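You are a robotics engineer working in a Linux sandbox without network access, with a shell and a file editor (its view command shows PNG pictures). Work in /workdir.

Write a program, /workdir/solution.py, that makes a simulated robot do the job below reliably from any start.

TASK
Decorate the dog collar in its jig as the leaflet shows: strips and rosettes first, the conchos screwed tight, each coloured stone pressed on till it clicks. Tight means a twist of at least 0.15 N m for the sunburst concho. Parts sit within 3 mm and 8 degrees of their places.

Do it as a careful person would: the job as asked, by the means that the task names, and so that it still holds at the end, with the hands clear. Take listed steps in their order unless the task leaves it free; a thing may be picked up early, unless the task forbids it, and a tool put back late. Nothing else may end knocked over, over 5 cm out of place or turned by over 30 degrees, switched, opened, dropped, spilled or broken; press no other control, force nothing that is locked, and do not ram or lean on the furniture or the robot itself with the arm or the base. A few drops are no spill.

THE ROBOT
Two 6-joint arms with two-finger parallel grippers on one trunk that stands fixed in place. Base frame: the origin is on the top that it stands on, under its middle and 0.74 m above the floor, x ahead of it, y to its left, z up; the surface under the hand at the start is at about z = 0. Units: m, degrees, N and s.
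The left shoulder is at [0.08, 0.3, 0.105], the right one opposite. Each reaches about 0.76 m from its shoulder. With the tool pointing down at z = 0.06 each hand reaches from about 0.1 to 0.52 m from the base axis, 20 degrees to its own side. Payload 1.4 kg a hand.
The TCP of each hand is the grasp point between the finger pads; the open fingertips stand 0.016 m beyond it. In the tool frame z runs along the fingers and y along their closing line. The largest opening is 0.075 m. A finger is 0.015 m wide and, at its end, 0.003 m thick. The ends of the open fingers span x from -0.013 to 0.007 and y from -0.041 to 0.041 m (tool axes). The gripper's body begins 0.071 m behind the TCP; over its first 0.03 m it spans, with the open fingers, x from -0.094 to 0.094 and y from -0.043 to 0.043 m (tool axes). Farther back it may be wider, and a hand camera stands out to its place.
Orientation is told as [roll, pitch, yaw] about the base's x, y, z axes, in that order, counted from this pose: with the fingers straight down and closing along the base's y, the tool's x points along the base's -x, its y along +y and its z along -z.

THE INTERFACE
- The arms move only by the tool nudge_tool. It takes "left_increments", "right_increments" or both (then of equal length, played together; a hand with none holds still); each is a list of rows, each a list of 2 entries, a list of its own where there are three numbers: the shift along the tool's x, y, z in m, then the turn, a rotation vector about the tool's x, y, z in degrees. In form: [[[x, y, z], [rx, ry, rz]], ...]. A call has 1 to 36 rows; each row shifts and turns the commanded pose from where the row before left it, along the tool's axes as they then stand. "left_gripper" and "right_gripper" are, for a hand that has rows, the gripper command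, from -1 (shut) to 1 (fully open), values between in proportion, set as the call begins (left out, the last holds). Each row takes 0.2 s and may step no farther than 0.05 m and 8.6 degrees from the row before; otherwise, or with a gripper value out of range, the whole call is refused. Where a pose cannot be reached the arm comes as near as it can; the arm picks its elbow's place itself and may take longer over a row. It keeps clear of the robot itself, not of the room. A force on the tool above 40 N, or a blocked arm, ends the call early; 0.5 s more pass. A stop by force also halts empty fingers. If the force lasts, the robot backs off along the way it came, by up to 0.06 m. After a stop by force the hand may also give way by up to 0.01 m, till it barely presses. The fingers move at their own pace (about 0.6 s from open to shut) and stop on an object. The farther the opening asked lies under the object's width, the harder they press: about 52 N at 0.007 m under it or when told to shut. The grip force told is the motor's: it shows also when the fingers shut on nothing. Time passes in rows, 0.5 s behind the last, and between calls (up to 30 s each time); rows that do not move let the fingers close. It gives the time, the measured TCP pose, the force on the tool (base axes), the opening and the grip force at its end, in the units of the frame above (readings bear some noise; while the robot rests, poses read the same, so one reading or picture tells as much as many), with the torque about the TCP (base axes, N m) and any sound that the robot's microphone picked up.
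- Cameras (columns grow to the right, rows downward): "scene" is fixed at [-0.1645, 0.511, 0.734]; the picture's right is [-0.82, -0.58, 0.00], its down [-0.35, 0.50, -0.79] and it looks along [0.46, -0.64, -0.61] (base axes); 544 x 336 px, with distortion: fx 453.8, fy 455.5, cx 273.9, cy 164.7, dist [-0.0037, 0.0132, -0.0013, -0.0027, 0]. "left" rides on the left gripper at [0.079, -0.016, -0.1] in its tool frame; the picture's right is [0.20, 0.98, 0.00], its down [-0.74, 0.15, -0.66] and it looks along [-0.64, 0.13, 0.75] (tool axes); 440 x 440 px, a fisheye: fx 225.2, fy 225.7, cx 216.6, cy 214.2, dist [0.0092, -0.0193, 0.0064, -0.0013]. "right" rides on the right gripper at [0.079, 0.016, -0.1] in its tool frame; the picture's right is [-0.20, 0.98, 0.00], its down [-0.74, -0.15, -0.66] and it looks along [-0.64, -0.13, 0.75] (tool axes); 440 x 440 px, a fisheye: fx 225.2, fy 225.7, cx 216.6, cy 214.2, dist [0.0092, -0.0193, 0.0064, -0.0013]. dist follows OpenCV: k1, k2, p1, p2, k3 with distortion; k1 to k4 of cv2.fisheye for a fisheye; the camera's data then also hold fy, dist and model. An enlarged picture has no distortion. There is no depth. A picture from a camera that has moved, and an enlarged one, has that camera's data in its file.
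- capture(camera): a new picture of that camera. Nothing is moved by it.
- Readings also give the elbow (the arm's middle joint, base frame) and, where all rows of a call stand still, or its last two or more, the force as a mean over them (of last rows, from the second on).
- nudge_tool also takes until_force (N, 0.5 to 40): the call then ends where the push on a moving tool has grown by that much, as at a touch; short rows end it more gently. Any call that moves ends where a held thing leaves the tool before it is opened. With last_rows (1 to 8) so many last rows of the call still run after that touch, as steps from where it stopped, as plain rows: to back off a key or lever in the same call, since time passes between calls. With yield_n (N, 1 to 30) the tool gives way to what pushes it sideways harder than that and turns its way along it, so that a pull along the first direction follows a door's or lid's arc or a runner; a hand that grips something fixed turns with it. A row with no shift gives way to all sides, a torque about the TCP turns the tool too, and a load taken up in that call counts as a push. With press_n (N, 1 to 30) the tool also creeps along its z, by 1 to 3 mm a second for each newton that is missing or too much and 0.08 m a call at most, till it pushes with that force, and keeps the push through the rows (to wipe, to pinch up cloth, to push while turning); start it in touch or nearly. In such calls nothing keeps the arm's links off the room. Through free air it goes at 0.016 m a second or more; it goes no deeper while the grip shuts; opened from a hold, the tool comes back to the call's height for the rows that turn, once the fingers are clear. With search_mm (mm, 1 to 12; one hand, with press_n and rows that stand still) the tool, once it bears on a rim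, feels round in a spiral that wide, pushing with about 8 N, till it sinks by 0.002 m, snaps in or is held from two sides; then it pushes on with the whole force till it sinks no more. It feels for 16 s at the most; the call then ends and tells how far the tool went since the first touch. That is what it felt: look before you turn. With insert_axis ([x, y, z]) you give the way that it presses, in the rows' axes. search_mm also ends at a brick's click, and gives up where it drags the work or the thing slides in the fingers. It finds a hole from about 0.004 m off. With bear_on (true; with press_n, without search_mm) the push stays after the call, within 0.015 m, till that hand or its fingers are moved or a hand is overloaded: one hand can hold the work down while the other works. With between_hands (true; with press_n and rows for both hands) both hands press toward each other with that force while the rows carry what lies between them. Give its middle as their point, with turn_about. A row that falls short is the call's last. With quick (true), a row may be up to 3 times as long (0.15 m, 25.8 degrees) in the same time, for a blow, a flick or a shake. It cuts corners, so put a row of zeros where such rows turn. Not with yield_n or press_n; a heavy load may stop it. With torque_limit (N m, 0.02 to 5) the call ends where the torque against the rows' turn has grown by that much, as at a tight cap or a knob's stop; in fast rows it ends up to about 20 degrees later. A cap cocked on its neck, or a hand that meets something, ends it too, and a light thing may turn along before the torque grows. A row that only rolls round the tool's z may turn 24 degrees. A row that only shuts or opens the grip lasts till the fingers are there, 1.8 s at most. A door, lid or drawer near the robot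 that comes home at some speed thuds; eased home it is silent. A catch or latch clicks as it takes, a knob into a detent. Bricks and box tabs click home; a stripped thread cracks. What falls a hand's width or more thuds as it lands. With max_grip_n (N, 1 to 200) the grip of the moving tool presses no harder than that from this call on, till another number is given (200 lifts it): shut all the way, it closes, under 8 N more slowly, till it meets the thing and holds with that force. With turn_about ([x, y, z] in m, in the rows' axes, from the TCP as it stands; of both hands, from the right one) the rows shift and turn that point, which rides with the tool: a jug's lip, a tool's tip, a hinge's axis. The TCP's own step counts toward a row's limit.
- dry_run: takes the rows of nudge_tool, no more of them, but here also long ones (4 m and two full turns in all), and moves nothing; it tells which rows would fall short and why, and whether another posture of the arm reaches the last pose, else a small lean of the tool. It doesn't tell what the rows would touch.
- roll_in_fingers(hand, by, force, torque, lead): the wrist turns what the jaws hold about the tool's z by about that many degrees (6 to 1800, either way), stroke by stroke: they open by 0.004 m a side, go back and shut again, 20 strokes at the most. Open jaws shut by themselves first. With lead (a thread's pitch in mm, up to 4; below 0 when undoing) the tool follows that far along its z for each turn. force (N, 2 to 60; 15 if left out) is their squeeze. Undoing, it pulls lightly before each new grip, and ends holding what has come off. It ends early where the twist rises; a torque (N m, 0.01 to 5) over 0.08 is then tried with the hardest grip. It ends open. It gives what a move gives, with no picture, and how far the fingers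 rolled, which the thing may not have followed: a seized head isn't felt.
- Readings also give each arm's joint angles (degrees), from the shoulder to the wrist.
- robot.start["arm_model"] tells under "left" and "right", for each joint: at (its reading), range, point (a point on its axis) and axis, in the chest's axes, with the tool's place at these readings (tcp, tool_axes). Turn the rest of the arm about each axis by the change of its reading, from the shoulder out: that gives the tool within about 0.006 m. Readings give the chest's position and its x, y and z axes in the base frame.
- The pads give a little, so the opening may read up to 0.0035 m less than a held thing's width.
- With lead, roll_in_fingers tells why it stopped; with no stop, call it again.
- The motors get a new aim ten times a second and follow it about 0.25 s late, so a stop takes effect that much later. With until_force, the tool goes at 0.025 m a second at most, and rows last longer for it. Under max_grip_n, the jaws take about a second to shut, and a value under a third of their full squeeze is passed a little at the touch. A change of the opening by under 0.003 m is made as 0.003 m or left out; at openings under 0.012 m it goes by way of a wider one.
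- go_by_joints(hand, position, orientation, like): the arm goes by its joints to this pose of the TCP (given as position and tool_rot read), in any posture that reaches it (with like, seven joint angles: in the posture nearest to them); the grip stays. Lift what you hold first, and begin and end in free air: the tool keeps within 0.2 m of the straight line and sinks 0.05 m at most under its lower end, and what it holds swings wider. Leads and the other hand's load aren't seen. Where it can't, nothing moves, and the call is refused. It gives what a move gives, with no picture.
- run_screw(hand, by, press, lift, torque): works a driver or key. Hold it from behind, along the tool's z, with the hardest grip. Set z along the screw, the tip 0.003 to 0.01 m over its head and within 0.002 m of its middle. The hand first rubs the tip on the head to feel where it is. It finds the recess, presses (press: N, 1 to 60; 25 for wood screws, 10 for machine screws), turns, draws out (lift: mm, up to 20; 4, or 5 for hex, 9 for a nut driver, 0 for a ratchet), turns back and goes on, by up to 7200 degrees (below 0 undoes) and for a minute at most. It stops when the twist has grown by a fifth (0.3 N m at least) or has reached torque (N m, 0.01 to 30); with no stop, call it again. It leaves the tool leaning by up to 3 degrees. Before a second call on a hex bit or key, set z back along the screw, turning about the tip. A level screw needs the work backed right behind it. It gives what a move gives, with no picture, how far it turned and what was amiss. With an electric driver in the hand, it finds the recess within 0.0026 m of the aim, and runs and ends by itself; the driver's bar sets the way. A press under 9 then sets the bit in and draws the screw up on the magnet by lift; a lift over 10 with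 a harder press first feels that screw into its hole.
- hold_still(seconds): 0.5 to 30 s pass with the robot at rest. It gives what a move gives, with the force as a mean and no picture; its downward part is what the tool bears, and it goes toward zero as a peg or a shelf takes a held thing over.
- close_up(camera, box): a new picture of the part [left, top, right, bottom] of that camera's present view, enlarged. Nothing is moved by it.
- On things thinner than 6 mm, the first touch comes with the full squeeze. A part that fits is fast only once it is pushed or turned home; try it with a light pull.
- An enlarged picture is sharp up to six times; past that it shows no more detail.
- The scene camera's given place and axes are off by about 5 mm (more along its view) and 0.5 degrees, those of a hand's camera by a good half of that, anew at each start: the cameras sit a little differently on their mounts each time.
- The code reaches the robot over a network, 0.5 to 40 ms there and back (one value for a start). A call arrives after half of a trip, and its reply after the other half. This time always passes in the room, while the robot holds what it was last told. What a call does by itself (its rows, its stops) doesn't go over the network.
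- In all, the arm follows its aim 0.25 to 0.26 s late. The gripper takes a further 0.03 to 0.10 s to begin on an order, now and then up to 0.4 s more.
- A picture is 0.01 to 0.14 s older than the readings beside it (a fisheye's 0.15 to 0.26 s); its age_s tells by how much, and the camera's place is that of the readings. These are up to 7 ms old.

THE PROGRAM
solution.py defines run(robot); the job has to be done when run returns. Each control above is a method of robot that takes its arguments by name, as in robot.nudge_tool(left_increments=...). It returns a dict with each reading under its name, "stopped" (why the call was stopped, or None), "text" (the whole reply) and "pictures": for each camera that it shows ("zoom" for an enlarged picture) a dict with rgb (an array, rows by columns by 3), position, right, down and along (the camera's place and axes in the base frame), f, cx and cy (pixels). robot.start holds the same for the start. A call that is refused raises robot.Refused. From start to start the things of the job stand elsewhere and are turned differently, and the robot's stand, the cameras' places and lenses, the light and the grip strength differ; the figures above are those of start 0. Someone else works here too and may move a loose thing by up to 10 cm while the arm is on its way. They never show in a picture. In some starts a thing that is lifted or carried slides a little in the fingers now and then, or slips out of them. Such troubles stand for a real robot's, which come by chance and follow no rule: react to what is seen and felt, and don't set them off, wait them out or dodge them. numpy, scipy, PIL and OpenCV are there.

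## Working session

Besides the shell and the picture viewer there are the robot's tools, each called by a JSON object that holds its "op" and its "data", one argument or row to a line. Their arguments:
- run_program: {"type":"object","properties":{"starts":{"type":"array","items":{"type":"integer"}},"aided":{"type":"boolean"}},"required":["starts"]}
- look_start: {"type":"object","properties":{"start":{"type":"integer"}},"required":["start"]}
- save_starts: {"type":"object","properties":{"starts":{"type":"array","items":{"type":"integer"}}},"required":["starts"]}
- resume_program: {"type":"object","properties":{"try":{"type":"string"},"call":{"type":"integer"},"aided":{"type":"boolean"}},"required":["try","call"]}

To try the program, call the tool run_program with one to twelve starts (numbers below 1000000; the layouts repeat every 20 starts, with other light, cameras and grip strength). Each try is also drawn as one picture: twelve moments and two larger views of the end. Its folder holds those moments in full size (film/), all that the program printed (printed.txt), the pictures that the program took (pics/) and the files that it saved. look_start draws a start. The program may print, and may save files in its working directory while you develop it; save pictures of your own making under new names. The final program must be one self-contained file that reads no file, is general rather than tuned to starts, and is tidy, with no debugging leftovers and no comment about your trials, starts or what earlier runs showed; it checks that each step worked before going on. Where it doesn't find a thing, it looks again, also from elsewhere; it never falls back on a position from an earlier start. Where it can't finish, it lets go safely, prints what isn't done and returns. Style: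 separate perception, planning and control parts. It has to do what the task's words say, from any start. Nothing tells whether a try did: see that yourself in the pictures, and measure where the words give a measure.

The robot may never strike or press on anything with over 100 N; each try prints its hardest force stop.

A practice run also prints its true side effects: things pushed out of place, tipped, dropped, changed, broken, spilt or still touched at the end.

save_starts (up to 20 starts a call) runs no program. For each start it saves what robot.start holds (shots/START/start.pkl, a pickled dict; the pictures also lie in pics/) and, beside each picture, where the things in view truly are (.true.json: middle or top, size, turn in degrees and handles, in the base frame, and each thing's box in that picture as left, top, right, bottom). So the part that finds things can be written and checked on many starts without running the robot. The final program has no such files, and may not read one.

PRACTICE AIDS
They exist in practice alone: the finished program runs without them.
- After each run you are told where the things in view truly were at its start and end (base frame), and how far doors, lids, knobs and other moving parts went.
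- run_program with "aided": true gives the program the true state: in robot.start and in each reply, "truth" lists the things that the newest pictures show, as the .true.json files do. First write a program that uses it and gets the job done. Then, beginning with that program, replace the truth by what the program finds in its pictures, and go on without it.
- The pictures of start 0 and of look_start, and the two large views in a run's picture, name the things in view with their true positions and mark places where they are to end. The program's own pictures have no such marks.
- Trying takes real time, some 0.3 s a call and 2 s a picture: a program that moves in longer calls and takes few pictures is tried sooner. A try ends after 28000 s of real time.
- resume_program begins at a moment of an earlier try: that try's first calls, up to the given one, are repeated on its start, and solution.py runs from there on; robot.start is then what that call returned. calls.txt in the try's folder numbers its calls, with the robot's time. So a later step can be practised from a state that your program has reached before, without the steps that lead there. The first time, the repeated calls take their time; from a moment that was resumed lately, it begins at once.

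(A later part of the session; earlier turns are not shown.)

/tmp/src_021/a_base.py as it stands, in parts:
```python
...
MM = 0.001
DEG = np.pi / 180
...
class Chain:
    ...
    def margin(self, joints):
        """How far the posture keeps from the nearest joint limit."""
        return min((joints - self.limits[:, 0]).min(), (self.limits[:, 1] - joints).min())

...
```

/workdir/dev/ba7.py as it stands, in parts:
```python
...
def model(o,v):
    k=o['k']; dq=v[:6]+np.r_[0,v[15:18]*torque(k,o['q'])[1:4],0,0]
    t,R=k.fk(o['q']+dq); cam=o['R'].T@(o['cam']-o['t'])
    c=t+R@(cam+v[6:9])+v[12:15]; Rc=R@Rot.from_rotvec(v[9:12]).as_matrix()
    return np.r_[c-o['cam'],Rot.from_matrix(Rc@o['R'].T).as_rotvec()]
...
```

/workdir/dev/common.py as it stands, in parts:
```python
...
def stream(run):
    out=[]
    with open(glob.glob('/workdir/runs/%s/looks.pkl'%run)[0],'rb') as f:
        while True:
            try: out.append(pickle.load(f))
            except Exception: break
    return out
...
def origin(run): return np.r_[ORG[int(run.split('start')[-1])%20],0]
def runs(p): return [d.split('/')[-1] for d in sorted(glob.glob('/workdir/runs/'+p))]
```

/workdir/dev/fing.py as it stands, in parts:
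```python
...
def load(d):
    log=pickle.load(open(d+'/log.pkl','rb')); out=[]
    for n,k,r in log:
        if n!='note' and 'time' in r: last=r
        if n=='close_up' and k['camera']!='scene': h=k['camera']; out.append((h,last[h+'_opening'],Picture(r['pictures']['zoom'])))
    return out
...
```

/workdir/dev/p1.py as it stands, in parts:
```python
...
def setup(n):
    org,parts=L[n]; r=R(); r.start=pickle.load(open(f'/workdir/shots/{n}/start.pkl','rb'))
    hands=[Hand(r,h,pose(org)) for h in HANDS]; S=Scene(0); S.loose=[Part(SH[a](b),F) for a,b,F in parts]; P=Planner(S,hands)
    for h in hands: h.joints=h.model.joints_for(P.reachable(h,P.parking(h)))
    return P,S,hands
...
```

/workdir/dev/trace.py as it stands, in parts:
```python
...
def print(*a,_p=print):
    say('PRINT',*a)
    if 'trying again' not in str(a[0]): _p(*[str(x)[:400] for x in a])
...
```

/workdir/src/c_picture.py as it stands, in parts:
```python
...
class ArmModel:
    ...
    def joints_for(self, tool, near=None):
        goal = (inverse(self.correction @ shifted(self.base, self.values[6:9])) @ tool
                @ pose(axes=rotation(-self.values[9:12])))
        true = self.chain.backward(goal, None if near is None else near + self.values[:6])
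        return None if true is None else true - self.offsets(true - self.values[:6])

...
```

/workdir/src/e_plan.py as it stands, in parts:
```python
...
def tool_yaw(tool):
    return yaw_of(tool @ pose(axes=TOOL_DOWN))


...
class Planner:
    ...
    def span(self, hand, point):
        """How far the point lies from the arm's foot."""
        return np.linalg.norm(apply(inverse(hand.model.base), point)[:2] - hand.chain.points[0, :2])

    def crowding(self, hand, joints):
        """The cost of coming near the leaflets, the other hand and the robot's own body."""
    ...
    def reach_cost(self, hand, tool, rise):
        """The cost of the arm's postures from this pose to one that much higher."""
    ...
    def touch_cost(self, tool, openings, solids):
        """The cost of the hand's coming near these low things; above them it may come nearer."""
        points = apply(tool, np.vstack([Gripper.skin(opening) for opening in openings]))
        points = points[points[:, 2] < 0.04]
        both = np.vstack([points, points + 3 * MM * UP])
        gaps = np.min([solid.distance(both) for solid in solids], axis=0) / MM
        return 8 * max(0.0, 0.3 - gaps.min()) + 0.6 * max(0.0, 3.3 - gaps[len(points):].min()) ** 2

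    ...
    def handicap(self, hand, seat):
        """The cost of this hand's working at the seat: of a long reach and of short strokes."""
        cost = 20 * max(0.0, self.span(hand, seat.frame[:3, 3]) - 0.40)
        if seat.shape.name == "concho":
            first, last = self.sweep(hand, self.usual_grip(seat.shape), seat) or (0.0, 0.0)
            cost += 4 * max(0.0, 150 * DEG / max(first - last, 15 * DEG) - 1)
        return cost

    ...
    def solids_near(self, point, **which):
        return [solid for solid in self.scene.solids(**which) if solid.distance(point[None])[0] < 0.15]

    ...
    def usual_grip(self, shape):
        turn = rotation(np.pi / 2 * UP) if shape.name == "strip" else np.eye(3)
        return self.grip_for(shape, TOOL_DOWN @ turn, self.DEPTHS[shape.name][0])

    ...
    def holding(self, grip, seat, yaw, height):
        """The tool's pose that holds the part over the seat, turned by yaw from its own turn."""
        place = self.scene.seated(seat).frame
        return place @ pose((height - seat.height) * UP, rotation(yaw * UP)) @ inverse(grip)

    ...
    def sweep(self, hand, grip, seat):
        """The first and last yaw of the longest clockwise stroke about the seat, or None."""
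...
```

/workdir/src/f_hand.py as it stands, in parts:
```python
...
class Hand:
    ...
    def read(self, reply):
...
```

View /workdir/pics/m1.png

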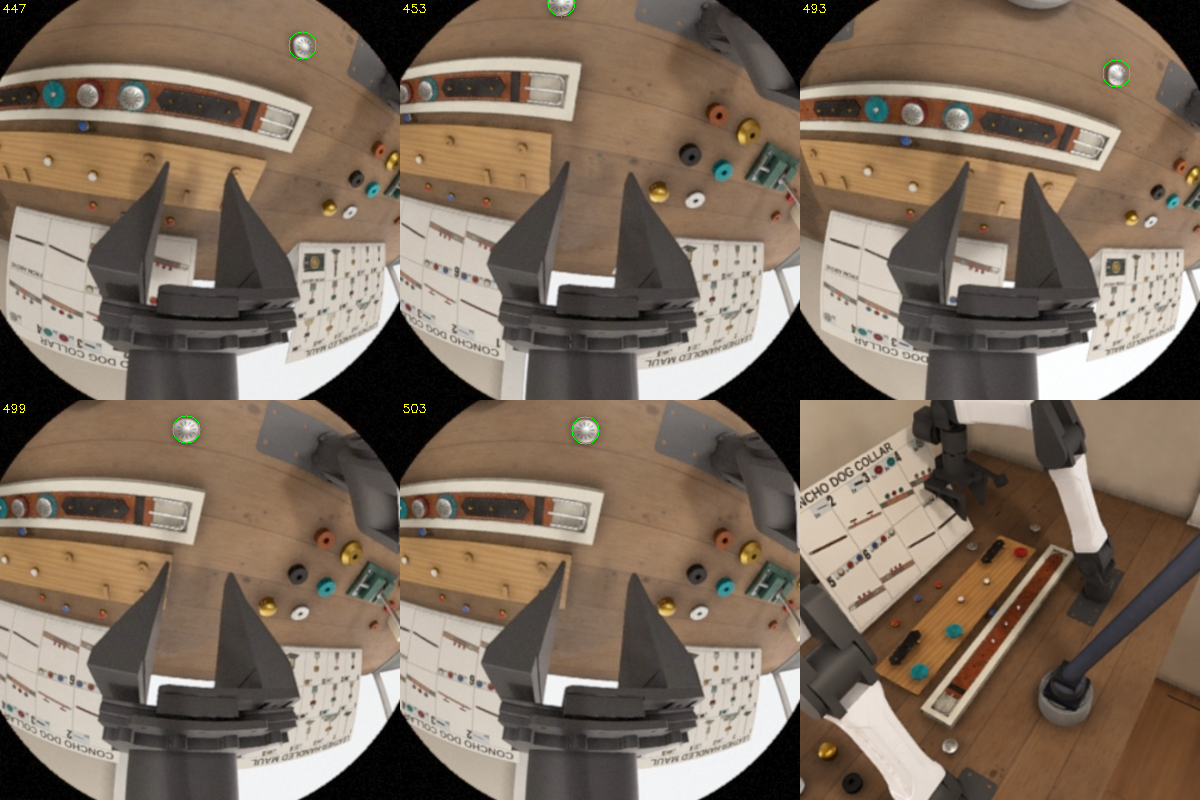

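```bash
cd /workdir/dev && cat > mv.py <<'EOF'
from common import *
import re
OURS=('overlay','rosette','concho','stone stud')
for run in runs('02[1-6]_*'):
    try: A=stream(run)
    except Exception: continue
    if not A or not A[0]['truth']: continue
    o=origin(run); log=open('/workdir/runs/%s/verbose.txt'%run).read()
    for m in re.finditer(r'(\d+)\s+refresh False (\w+) (\w+) \[([^\]]*)\]',log):
        n=int(m[1]); p=np.array(re.findall(r'-?\d+\.\d',m[4]),float)*MM; kind={'strip':'overlay'}.get(m[3],m[3])
        before=[np.array(t['centre'])-o for k in A if k['n']<n-4 for t in k['truth'] if kind in t['name'] and 'centre' in t]
        if not before or min(np.linalg.norm((b-p)[:2]) for b in before)>0.008 or p[2]>0.019: continue
        for k in A:
            if k['n']<n-4: continue
            new=[c for c in (np.array(t['centre'])-o for t in k['truth'] if kind in t['name'] and 'centre' in t) if min(np.linalg.norm((b-c)[:2]) for b in before)>0.012 and 0.02<np.linalg.norm((c-p)[:2])<0.12 and c[2]<0.016 and abs(c[0])>0.03]
            if new: print(run,n,kind,(p[:2]/MM).round(),'->',(new[0]/MM).round(),'d %.0f'%(np.linalg.norm((new[0]-p)[:2])/MM),'base',((new[0]+o)[:2]/MM).round()); break
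EOF
python3 mv.py; python3 - <<'EOF'
import json,glob,numpy as np
from collections import defaultdict
ORG={0:(.19,-.10),1:(.24,.05),2:(.24,-.05),3:(.19,-.15),4:(.24,-.05),5:(.19,-.20)}
D=defaultdict(set)
for n,o in ORG.items():
    for f in glob.glob(f'/workdir/shots/{n}/pics/*.true.json'):
        T=json.load(open(f)); T=T if isinstance(T,list) else T.get('things',T)
        for t in T:
            if 'centre' in t and t['centre'][1]-o[1]>0.35: D[t['name']].add((round((t['centre'][0]-o[0])*1000),round((t['centre'][1]-o[1])*1000)))
for k,v in D.items(): print(k,sorted(v))
EOF
```

```text
021_start81 391 concho [ 209. -189.] -> [ 206. -220.    5.] d 31 base [ 446. -170.]
023_start53 465 concho [ 210. -155.] -> [200. -57.   5.] d 99 base [390. -57.]
023_start55 565 concho [ 41. 300.] -> [102. 272.   5.] d 67 base [342. 322.]
023_start66 527 concho [191. 174.] -> [216. 235.   5.] d 66 base [456. 285.]
023_start74 85 overlay [109. -98.] -> [132. -20.  10.] d 82 base [372. -70.]
024_start85 745 stone [ 92. -32.] -> [138. -19.  14.] d 48 base [ 328. -219.]
024_start85 746 stone [218. -14.] -> [138. -19.  14.] d 81 base [ 328. -219.]
024_start85 748 stone [176.  -5.] -> [138. -19.  14.] d 41 base [ 328. -219.]
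024_start88 446 concho [ 105. -330.] -> [ 142. -376.    5.] d 59 base [ 332. -476.]
024_start97 317 concho [ 208. -204.] -> [ 228. -293.    5.] d 91 base [ 468. -243.]
024_start98 606 stone [-80. -43.] -> [-56.  17.   6.] d 65 base [184.  17.]
026_start102 229 concho [ 97. -90.] -> [ 117. -184.   13.] d 97 base [ 357. -234.]
026_start103 762 stone [114. -98.] -> [121. -11.  14.] d 87 base [ 311. -161.]
026_start108 315 concho [-53. 287.] -> [-100.  224.    5.] d 79 base [ 90. 124.]
026_start87 677 stone [213.  48.] -> [192.   2.   6.] d 50 base [382.   2.]
knurled pommel nut [(125, 405)]
steel butt ring [(130, 480)]
leather handle ring [(50, 425)]
```

```bash
cd /workdir && awk '$1>=440 && $1<=1060' runs/026_start105/verbose.txt | grep "stroke\|GRASP\|TROUBLE\|DONE\|JUMP\|on concho" | cut -c1-150 | awk '/on concho/{h=$0; next} {print}' | awk 'NR<=14 || NR%4==0 || /GRASP|TROUBLE|DONE/' | head -70
```

```text
446   stroke h=19.2 [-4, 4] 0.0255
455   stroke h=19.0 [-4, 5] 0.0255
463   stroke h=18.8 [-4] 0.0255
471   stroke h=18.8 [1] 0.0255
479   stroke h=18.8 [5] 0.0255
487   stroke h=18.7 [-1] 0.0255
495   stroke h=18.8 [2] 0.0255
503   stroke h=18.8 [0] 0.0255
511   stroke h=18.8 [3] 0.0255
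519   stroke h=18.7 [-3] 0.0255
527   stroke h=18.8 [1] 0.0255
535   stroke h=18.8 [2] 0.0255
544   stroke h=18.8 [-1, 3] 0.0255
552   stroke h=18.6 [-2] 0.0255
568   stroke h=18.6 [0] 0.0255
600   stroke h=18.6 [2] 0.0255
632   stroke h=18.7 [1] 0.0255
643 TROUBLE the concho doesn't sit yet
652 GRASP concho 0.0 ('right', 'silver concho [-0.2  1.1 19.2] t0', '[-0.0  1.1 38.2] [15  0  0]', 0.037, 2.8) 0.8s
658 GRASP concho 0.0 ('right', 'silver concho [ 0.2  0.9 18.6] t0', '[ 0.2  0.9 37.6] [15  0  0]', 0.037, 2.8) 0.8s
695   stroke h=18.0 [1] 0.0255
727   stroke h=18.0 [3] 0.0255
759   stroke h=18.0 [0] 0.0255
791   stroke h=18.1 [-2] 0.0255
836   stroke h=17.6 [-4, 10, 0, 11, 5, 8, 5] 0.0255
868   stroke h=17.3 [0] 0.0255
900   stroke h=17.4 [0] 0.0255
927 TROUBLE the concho doesn't sit yet
931   JUMP r [-0.4 -0.6 -3.0]
936 GRASP concho 0.0 ('right', 'silver concho [ 0.1  1.0 17.4] t0', '[ 0.1  1.0 36.4] [75  0  0]', 0.037, 3.5) 0.6s
940 GRASP concho 0.0 ('right', 'silver concho [ 0.3  1.0 17.1] t0', '[ 0.3  1.0 36.1] [75  0  0]', 0.037, 3.0) 0.7s
950 TROUBLE the right hand can't reach a pose
954 TROUBLE the concho doesn't sit yet
959 GRASP concho 0.0 ('right', 'silver concho [ 0.4  0.9 17.3] t0', '[ 0.4  0.8 36.3] [75  0  0]', 0.037, 3.0) 0.7s
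963 GRASP concho 0.0 ('right', 'silver concho [ 0.5  0.7 16.7] t0', '[ 0.5  0.7 35.7] [75  0  0]', 0.037, 3.0) 0.7s
972 TROUBLE the right hand can't reach a pose
976 TROUBLE the concho doesn't sit yet
980   JUMP r [-0.6 -0.5 -2.8]
981 GRASP concho 0.0 ('right', 'silver concho [ 0.0  0.6 17.1] t0', '[ 0.0  0.5 36.1] [75  0  0]', 0.037, 3.0) 0.6s
985 GRASP concho 0.0 ('right', 'silver concho [ 0.2  0.6 16.5] t0', '[ 0.1  0.5 35.5] [75  0  0]', 0.037, 3.0) 0.7s
994 TROUBLE the right hand can't reach a pose
998 TROUBLE the concho doesn't sit yet
1003 GRASP concho 0.0 ('right', 'silver concho [ 0.4  0.9 15.1] t0', '[ 0.3  0.9 34.1] [75  0  0]', 0.037, 3.0) 0.7s
1007 GRASP concho 0.0 ('right', 'silver concho [-0.6  1.7 16.5] t0', '[-0.6  1.6 35.5] [75  0  0]', 0.037, 3.0) 0.7s
1048 DONE the silver concho +0 mm from the middle t=2217 real=2818
1048 GRASP concho -0.054 ('right', 'silver concho [  58.5 -272.9   -0.0] t0', '[  58.5 -273.0   19.0] [45  0  0]', 0.037, 7.1) 1.0s
1053 GRASP concho -0.054 ('right', 'silver concho [  58.4 -272.9    0.0] t0', '[  58.3 -273.0   19.0] [45  0  0]', 0.037, 6.1) 0.7s
```

```bash
cd /workdir && awk '$1>=405 && $1<=480' runs/026_start105/verbose.txt | cut -c1-150 | grep -v "shut\| on concho" | head -50; cd dev; cat > p2.py <<'EOF'
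from p1 import *
P,S,hands=setup(int(sys.argv[1])); seats=S.seats; S.filled=seats[:5]+[s for s in seats[5:8] if s.y>float(sys.argv[2])+1e-4]; S.loose=[]
seat=[s for s in seats[5:8] if abs(s.y-float(sys.argv[2]))<1e-4][0]
for h in hands:
    g=P.usual_grip(seat.shape); level=P.holding(g,seat,0,seat.height); solids=P.solids_near(level[:3,3]); print(h.name,P.span(h,level[:3,3]),P.sweep(h,g,seat) and np.array(P.sweep(h,g,seat))/DEG,P.handicap(h,seat))
    for ty in range(-180,180,15):
        T=P.holding(g,seat,ty*DEG-tool_yaw(level),seat.height+MM); q=h.model.joints_for(T)
        if q is None or h.chain.margin(q)<0: continue
        print(ty,(q/DEG).round().astype(int),'m %.0f crowd %.1f reach %.1f touch %.1f'%(h.chain.margin(q)/DEG,P.crowding(h,q),P.reach_cost(h,T,0.01),P.touch_cost(T,(0.032,),solids)))
EOF
python3 p2.py 5 0
```

```text
405   look r [ 0.2 -0.1  0.4 -0.1  0.1  0.2] 0.90
405   collar [-0.4 -0.6  1.3  0.1  0.5 -0.1] 0.73
406   settle [ 0.4 -0.9 -0.5 -0.0  0.1  0.0] F [ 1.1  0.8 -0.6] q [-16, 14, 22, -12, -2, -25] [-1, -5, -19, 8, 0, 6]
410   stroke h=19.9 [4, 5] 0.0255
414   look r [-0.2 -0.0  0.3 -0.0  0.1  0.0] 0.93
414   collar [-0.4 -0.4  1.5  0.1  0.6 -0.0] 0.78
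415   settle [ 0.3  0.6 -0.0 -0.1 -0.1 -0.1] F [-1.9  0.5 -0.3] q [16, 14, 11, -12, 9, 24] [-7, -9, -16, 10, -4, -6]
419   stroke h=19.8 [-4, 4] 0.0255
423   look r [-0.1  0.0  0.1 -0.0 -0.0  0.0] 0.93
423   collar [-0.6 -0.0  1.7  0.1  0.6 -0.1] 0.73
424   settle [-0.3  0.4 -0.2  0.0  0.1  0.1] F [ 1.1 -0.4  0.1] q [16, 23, 12, -8, -4, 5] [-11, -14, -15, 9, 0, -6]
428   stroke h=19.6 [-3, 0] 0.0255
432   look r [-0.5  0.6 -0.0 -0.0 -0.0  0.0] 0.92
432   collar [-0.3  0.2  1.7  0.1  0.6 -0.0] 0.73
433   settle [-0.2 -0.9  1.1 -0.0 -0.1  0.1] F [-0.5 -1.4 -1.0] q [0, -15, 11, 20, 6, -18] [-7, -2, -13, -2, -3, 4]
437   stroke h=19.4 [-3, 9] 0.0255
441   look r [ 0.8  0.3  0.1  0.0  0.1 -0.1] 0.94
441   collar [-0.4  0.4  1.6 -0.0  0.5 -0.1] 0.70
442   settle [ 0.4  0.1 -0.1 -0.1 -0.1 -0.1] F [ 1.0 -0.9 -0.7] q [14, 11, 8, -2, 21, 15] [-9, -6, -11, 0, -10, -4]
446   stroke h=19.2 [-4, 4] 0.0255
450   look r [-0.2 -0.1 -0.2 -0.1  0.0  0.1] 0.92
450   collar [-0.5  0.5  1.5  0.1  0.6 -0.1] 0.72
451   settle [ 0.3  0.2 -0.2  0.2  0.1  0.1] F [ 0.0 -0.6  0.0] q [-4, 17, 8, -7, -9, -23] [-4, -10, -10, 3, -2, 7]
455   stroke h=19.0 [-4, 5] 0.0255
459   look r [ 0.2  0.0  0.2  0.0  0.0 -0.1] 0.92
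459   collar [-0.6  0.8  1.6  0.1  0.5 -0.1] 0.68
460   settle [-0.1 -0.3 -0.3  0.1  0.0 -0.1] F [-0.8 -0.4 -0.9] q [-12, 2, 22, -11, -7, -13] [3, -7, -15, 6, 1, 10]
463   stroke h=18.8 [-4] 0.0255
467   look r [-0.1  0.4  0.0  0.0 -0.0  0.1] 0.90
467   collar [-0.6  1.0  1.6  0.1  0.7 -0.1] 0.68
468   settle [-0.6 -0.4 -0.4 -0.1  0.2 -0.0] F [ 0.0 -0.2 -0.1] q [-5, 11, 24, -2, -4, -10] [4, -8, -18, 4, 2, 10]
471   stroke h=18.8 [1] 0.0255
475   look r [-0.2  0.4 -0.2  0.0 -0.1  0.1] 0.92
475   collar [-0.6  1.1  1.6  0.0  0.6 -0.1] 0.75
476   settle [ 0.1 -0.6  0.8 -0.2 -0.1 -0.3] F [-0.5 -0.4 -0.5] q [-9, -6, 11, 17, 16, 11] [6, -2, -15, -4, -5, 1]
479   stroke h=18.8 [5] 0.0255
right 0.16401219466856726 [ 30. -75.] 1.7142857142857153
-90 [ 23 -28 146  62  90 113] m 5 crowd 0.0 reach 0.4 touch 0.0
-75 [ 22 -25 144  61  90  97] m 21 crowd 0.0 reach 0.0 touch 0.0
-60 [ 22 -22 142  59  90  82] m 29 crowd 0.0 reach 0.0 touch 0.0
-45 [ 23 -19 140  58  90  68] m 30 crowd 0.0 reach 0.0 touch 0.0
-30 [ 25 -16 139  57  90  55] m 31 crowd 0.0 reach 0.0 touch 0.0
-15 [ 27 -14 137  57  90  42] m 31 crowd 0.0 reach 0.0 touch 0.0
0 [ 30 -12 136  56  90  30] m 32 crowd 0.0 reach 0.0 touch 0.0
15 [ 33 -11 135  56  90  18] m 32 crowd 0.0 reach 0.0 touch 0.0
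30 [ 36 -11 135  56  90   6] m 32 crowd 2.0 reach 2.0 touch 0.0
45 [ 39 -11 135  56  90  -6] m 32 crowd 31.6 reach 31.6 touch 0.0
60 [ 42 -11 135  56  90 -18] m 32 crowd 21.8 reach 21.8 touch 0.0
75 [ 45 -12 136  56  90 -30] m 32 crowd 0.0 reach 0.0 touch 0.0
90 [ 48 -14 137  57  90 -42] m 31 crowd 0.0 reach 0.0 touch 0.0
105 [ 50 -16 139  57  90 -55] m 31 crowd 0.0 reach 0.0 touch 0.0
120 [ 52 -19 140  58  90 -68] m 30 crowd 0.0 reach 0.0 touch 0.0
135 [ 53 -22 142  59  90 -82] m 29 crowd 0.0 reach 0.0 touch 0.0
150 [ 53 -25 144  61  90 -97] m 21 crowd 0.0 reach 0.0 touch 0.0
165 [  52  -28  146   62   90 -113] m 5 crowd 0.0 reach 0.4 touch 0.0
left 0.5166236541235796 None 38.3324730824716
45 [ 71  59  37  84  90 116] m 2 crowd 0.0 reach inf touch 0.0
165 [  80   59   36   85   90 -115] m 3 crowd 2.8 reach inf touch 0.0
```

```bash
cd /workdir; ls; ls dev; wc src/*; cat build.sh
```

```text
build.sh
dev
looks.pkl
mont.py
pics
runs
shots
solution.py
src
start0
truth20.txt
verbose.txt
an1.py
ba.py
ba2.pkl
ba2.py
ba3.pkl
ba3.py
ba4.pkl
ba4.py
ba5.pkl
ba5.py
ba6.pkl
ba6.py
ba7.py
c1.py
common.py
d1.py
d2.py
d3.py
d4.py
d5.py
d6.py
d7.py
e1.py
e2.py
e3.py
e4.py
e5.py
e6.py
e7.py
e8.py
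e9.py
ed1.py
ed2.py
ed3.py
fing.py
fing2.py
fing3.py
g1.py
h1.py
h2.py
h3.py
h4.py
h5.py
h6.py
h7.py
h8.py
h9.py
harness.py
id1.py
k1.py
k10.py
k11.py
k2.py
k3.py
k4.py
k5.py
k6.py
k7.py
k8.py
k9.py
kin.py
layouts.pkl
lib0.py
lib1.py
mv.py
n10.pkl
o1.py
o2.py
o3.py
o4.py
old
ortho0.py
p0.py
p1.py
p2.py
plot.py
smoke.py
stiff.py
strips.pkl
sub.py
t1.py
t10.py
t11.py
t12.py
t13.py
t14.py
t15.py
t2.py
t3.py
t4.py
t5.py
t6.py
t7.py
t8.py
t9.py
tr.py
trace.py
u1.py
u2.py
u3.py
u4.py
v1.py
v2.py
z1.py
z2.py
z3.py
z4.py
   223    957   8294 src/a_base.py
   459   2797  22226 src/b_shapes.py
   350   1957  17286 src/c_picture.py
   466   2890  23888 src/d_parts.py
   396   2615  20831 src/e_plan.py
   229   1103  10652 src/f_hand.py
   398   1951  18350 src/g_job.py
  2521  14270 121527 total
#!/bin/bash
cd /workdir; cat src/[a-z]_*.py "$@" > solution.py; python3 -c "import solution"
```

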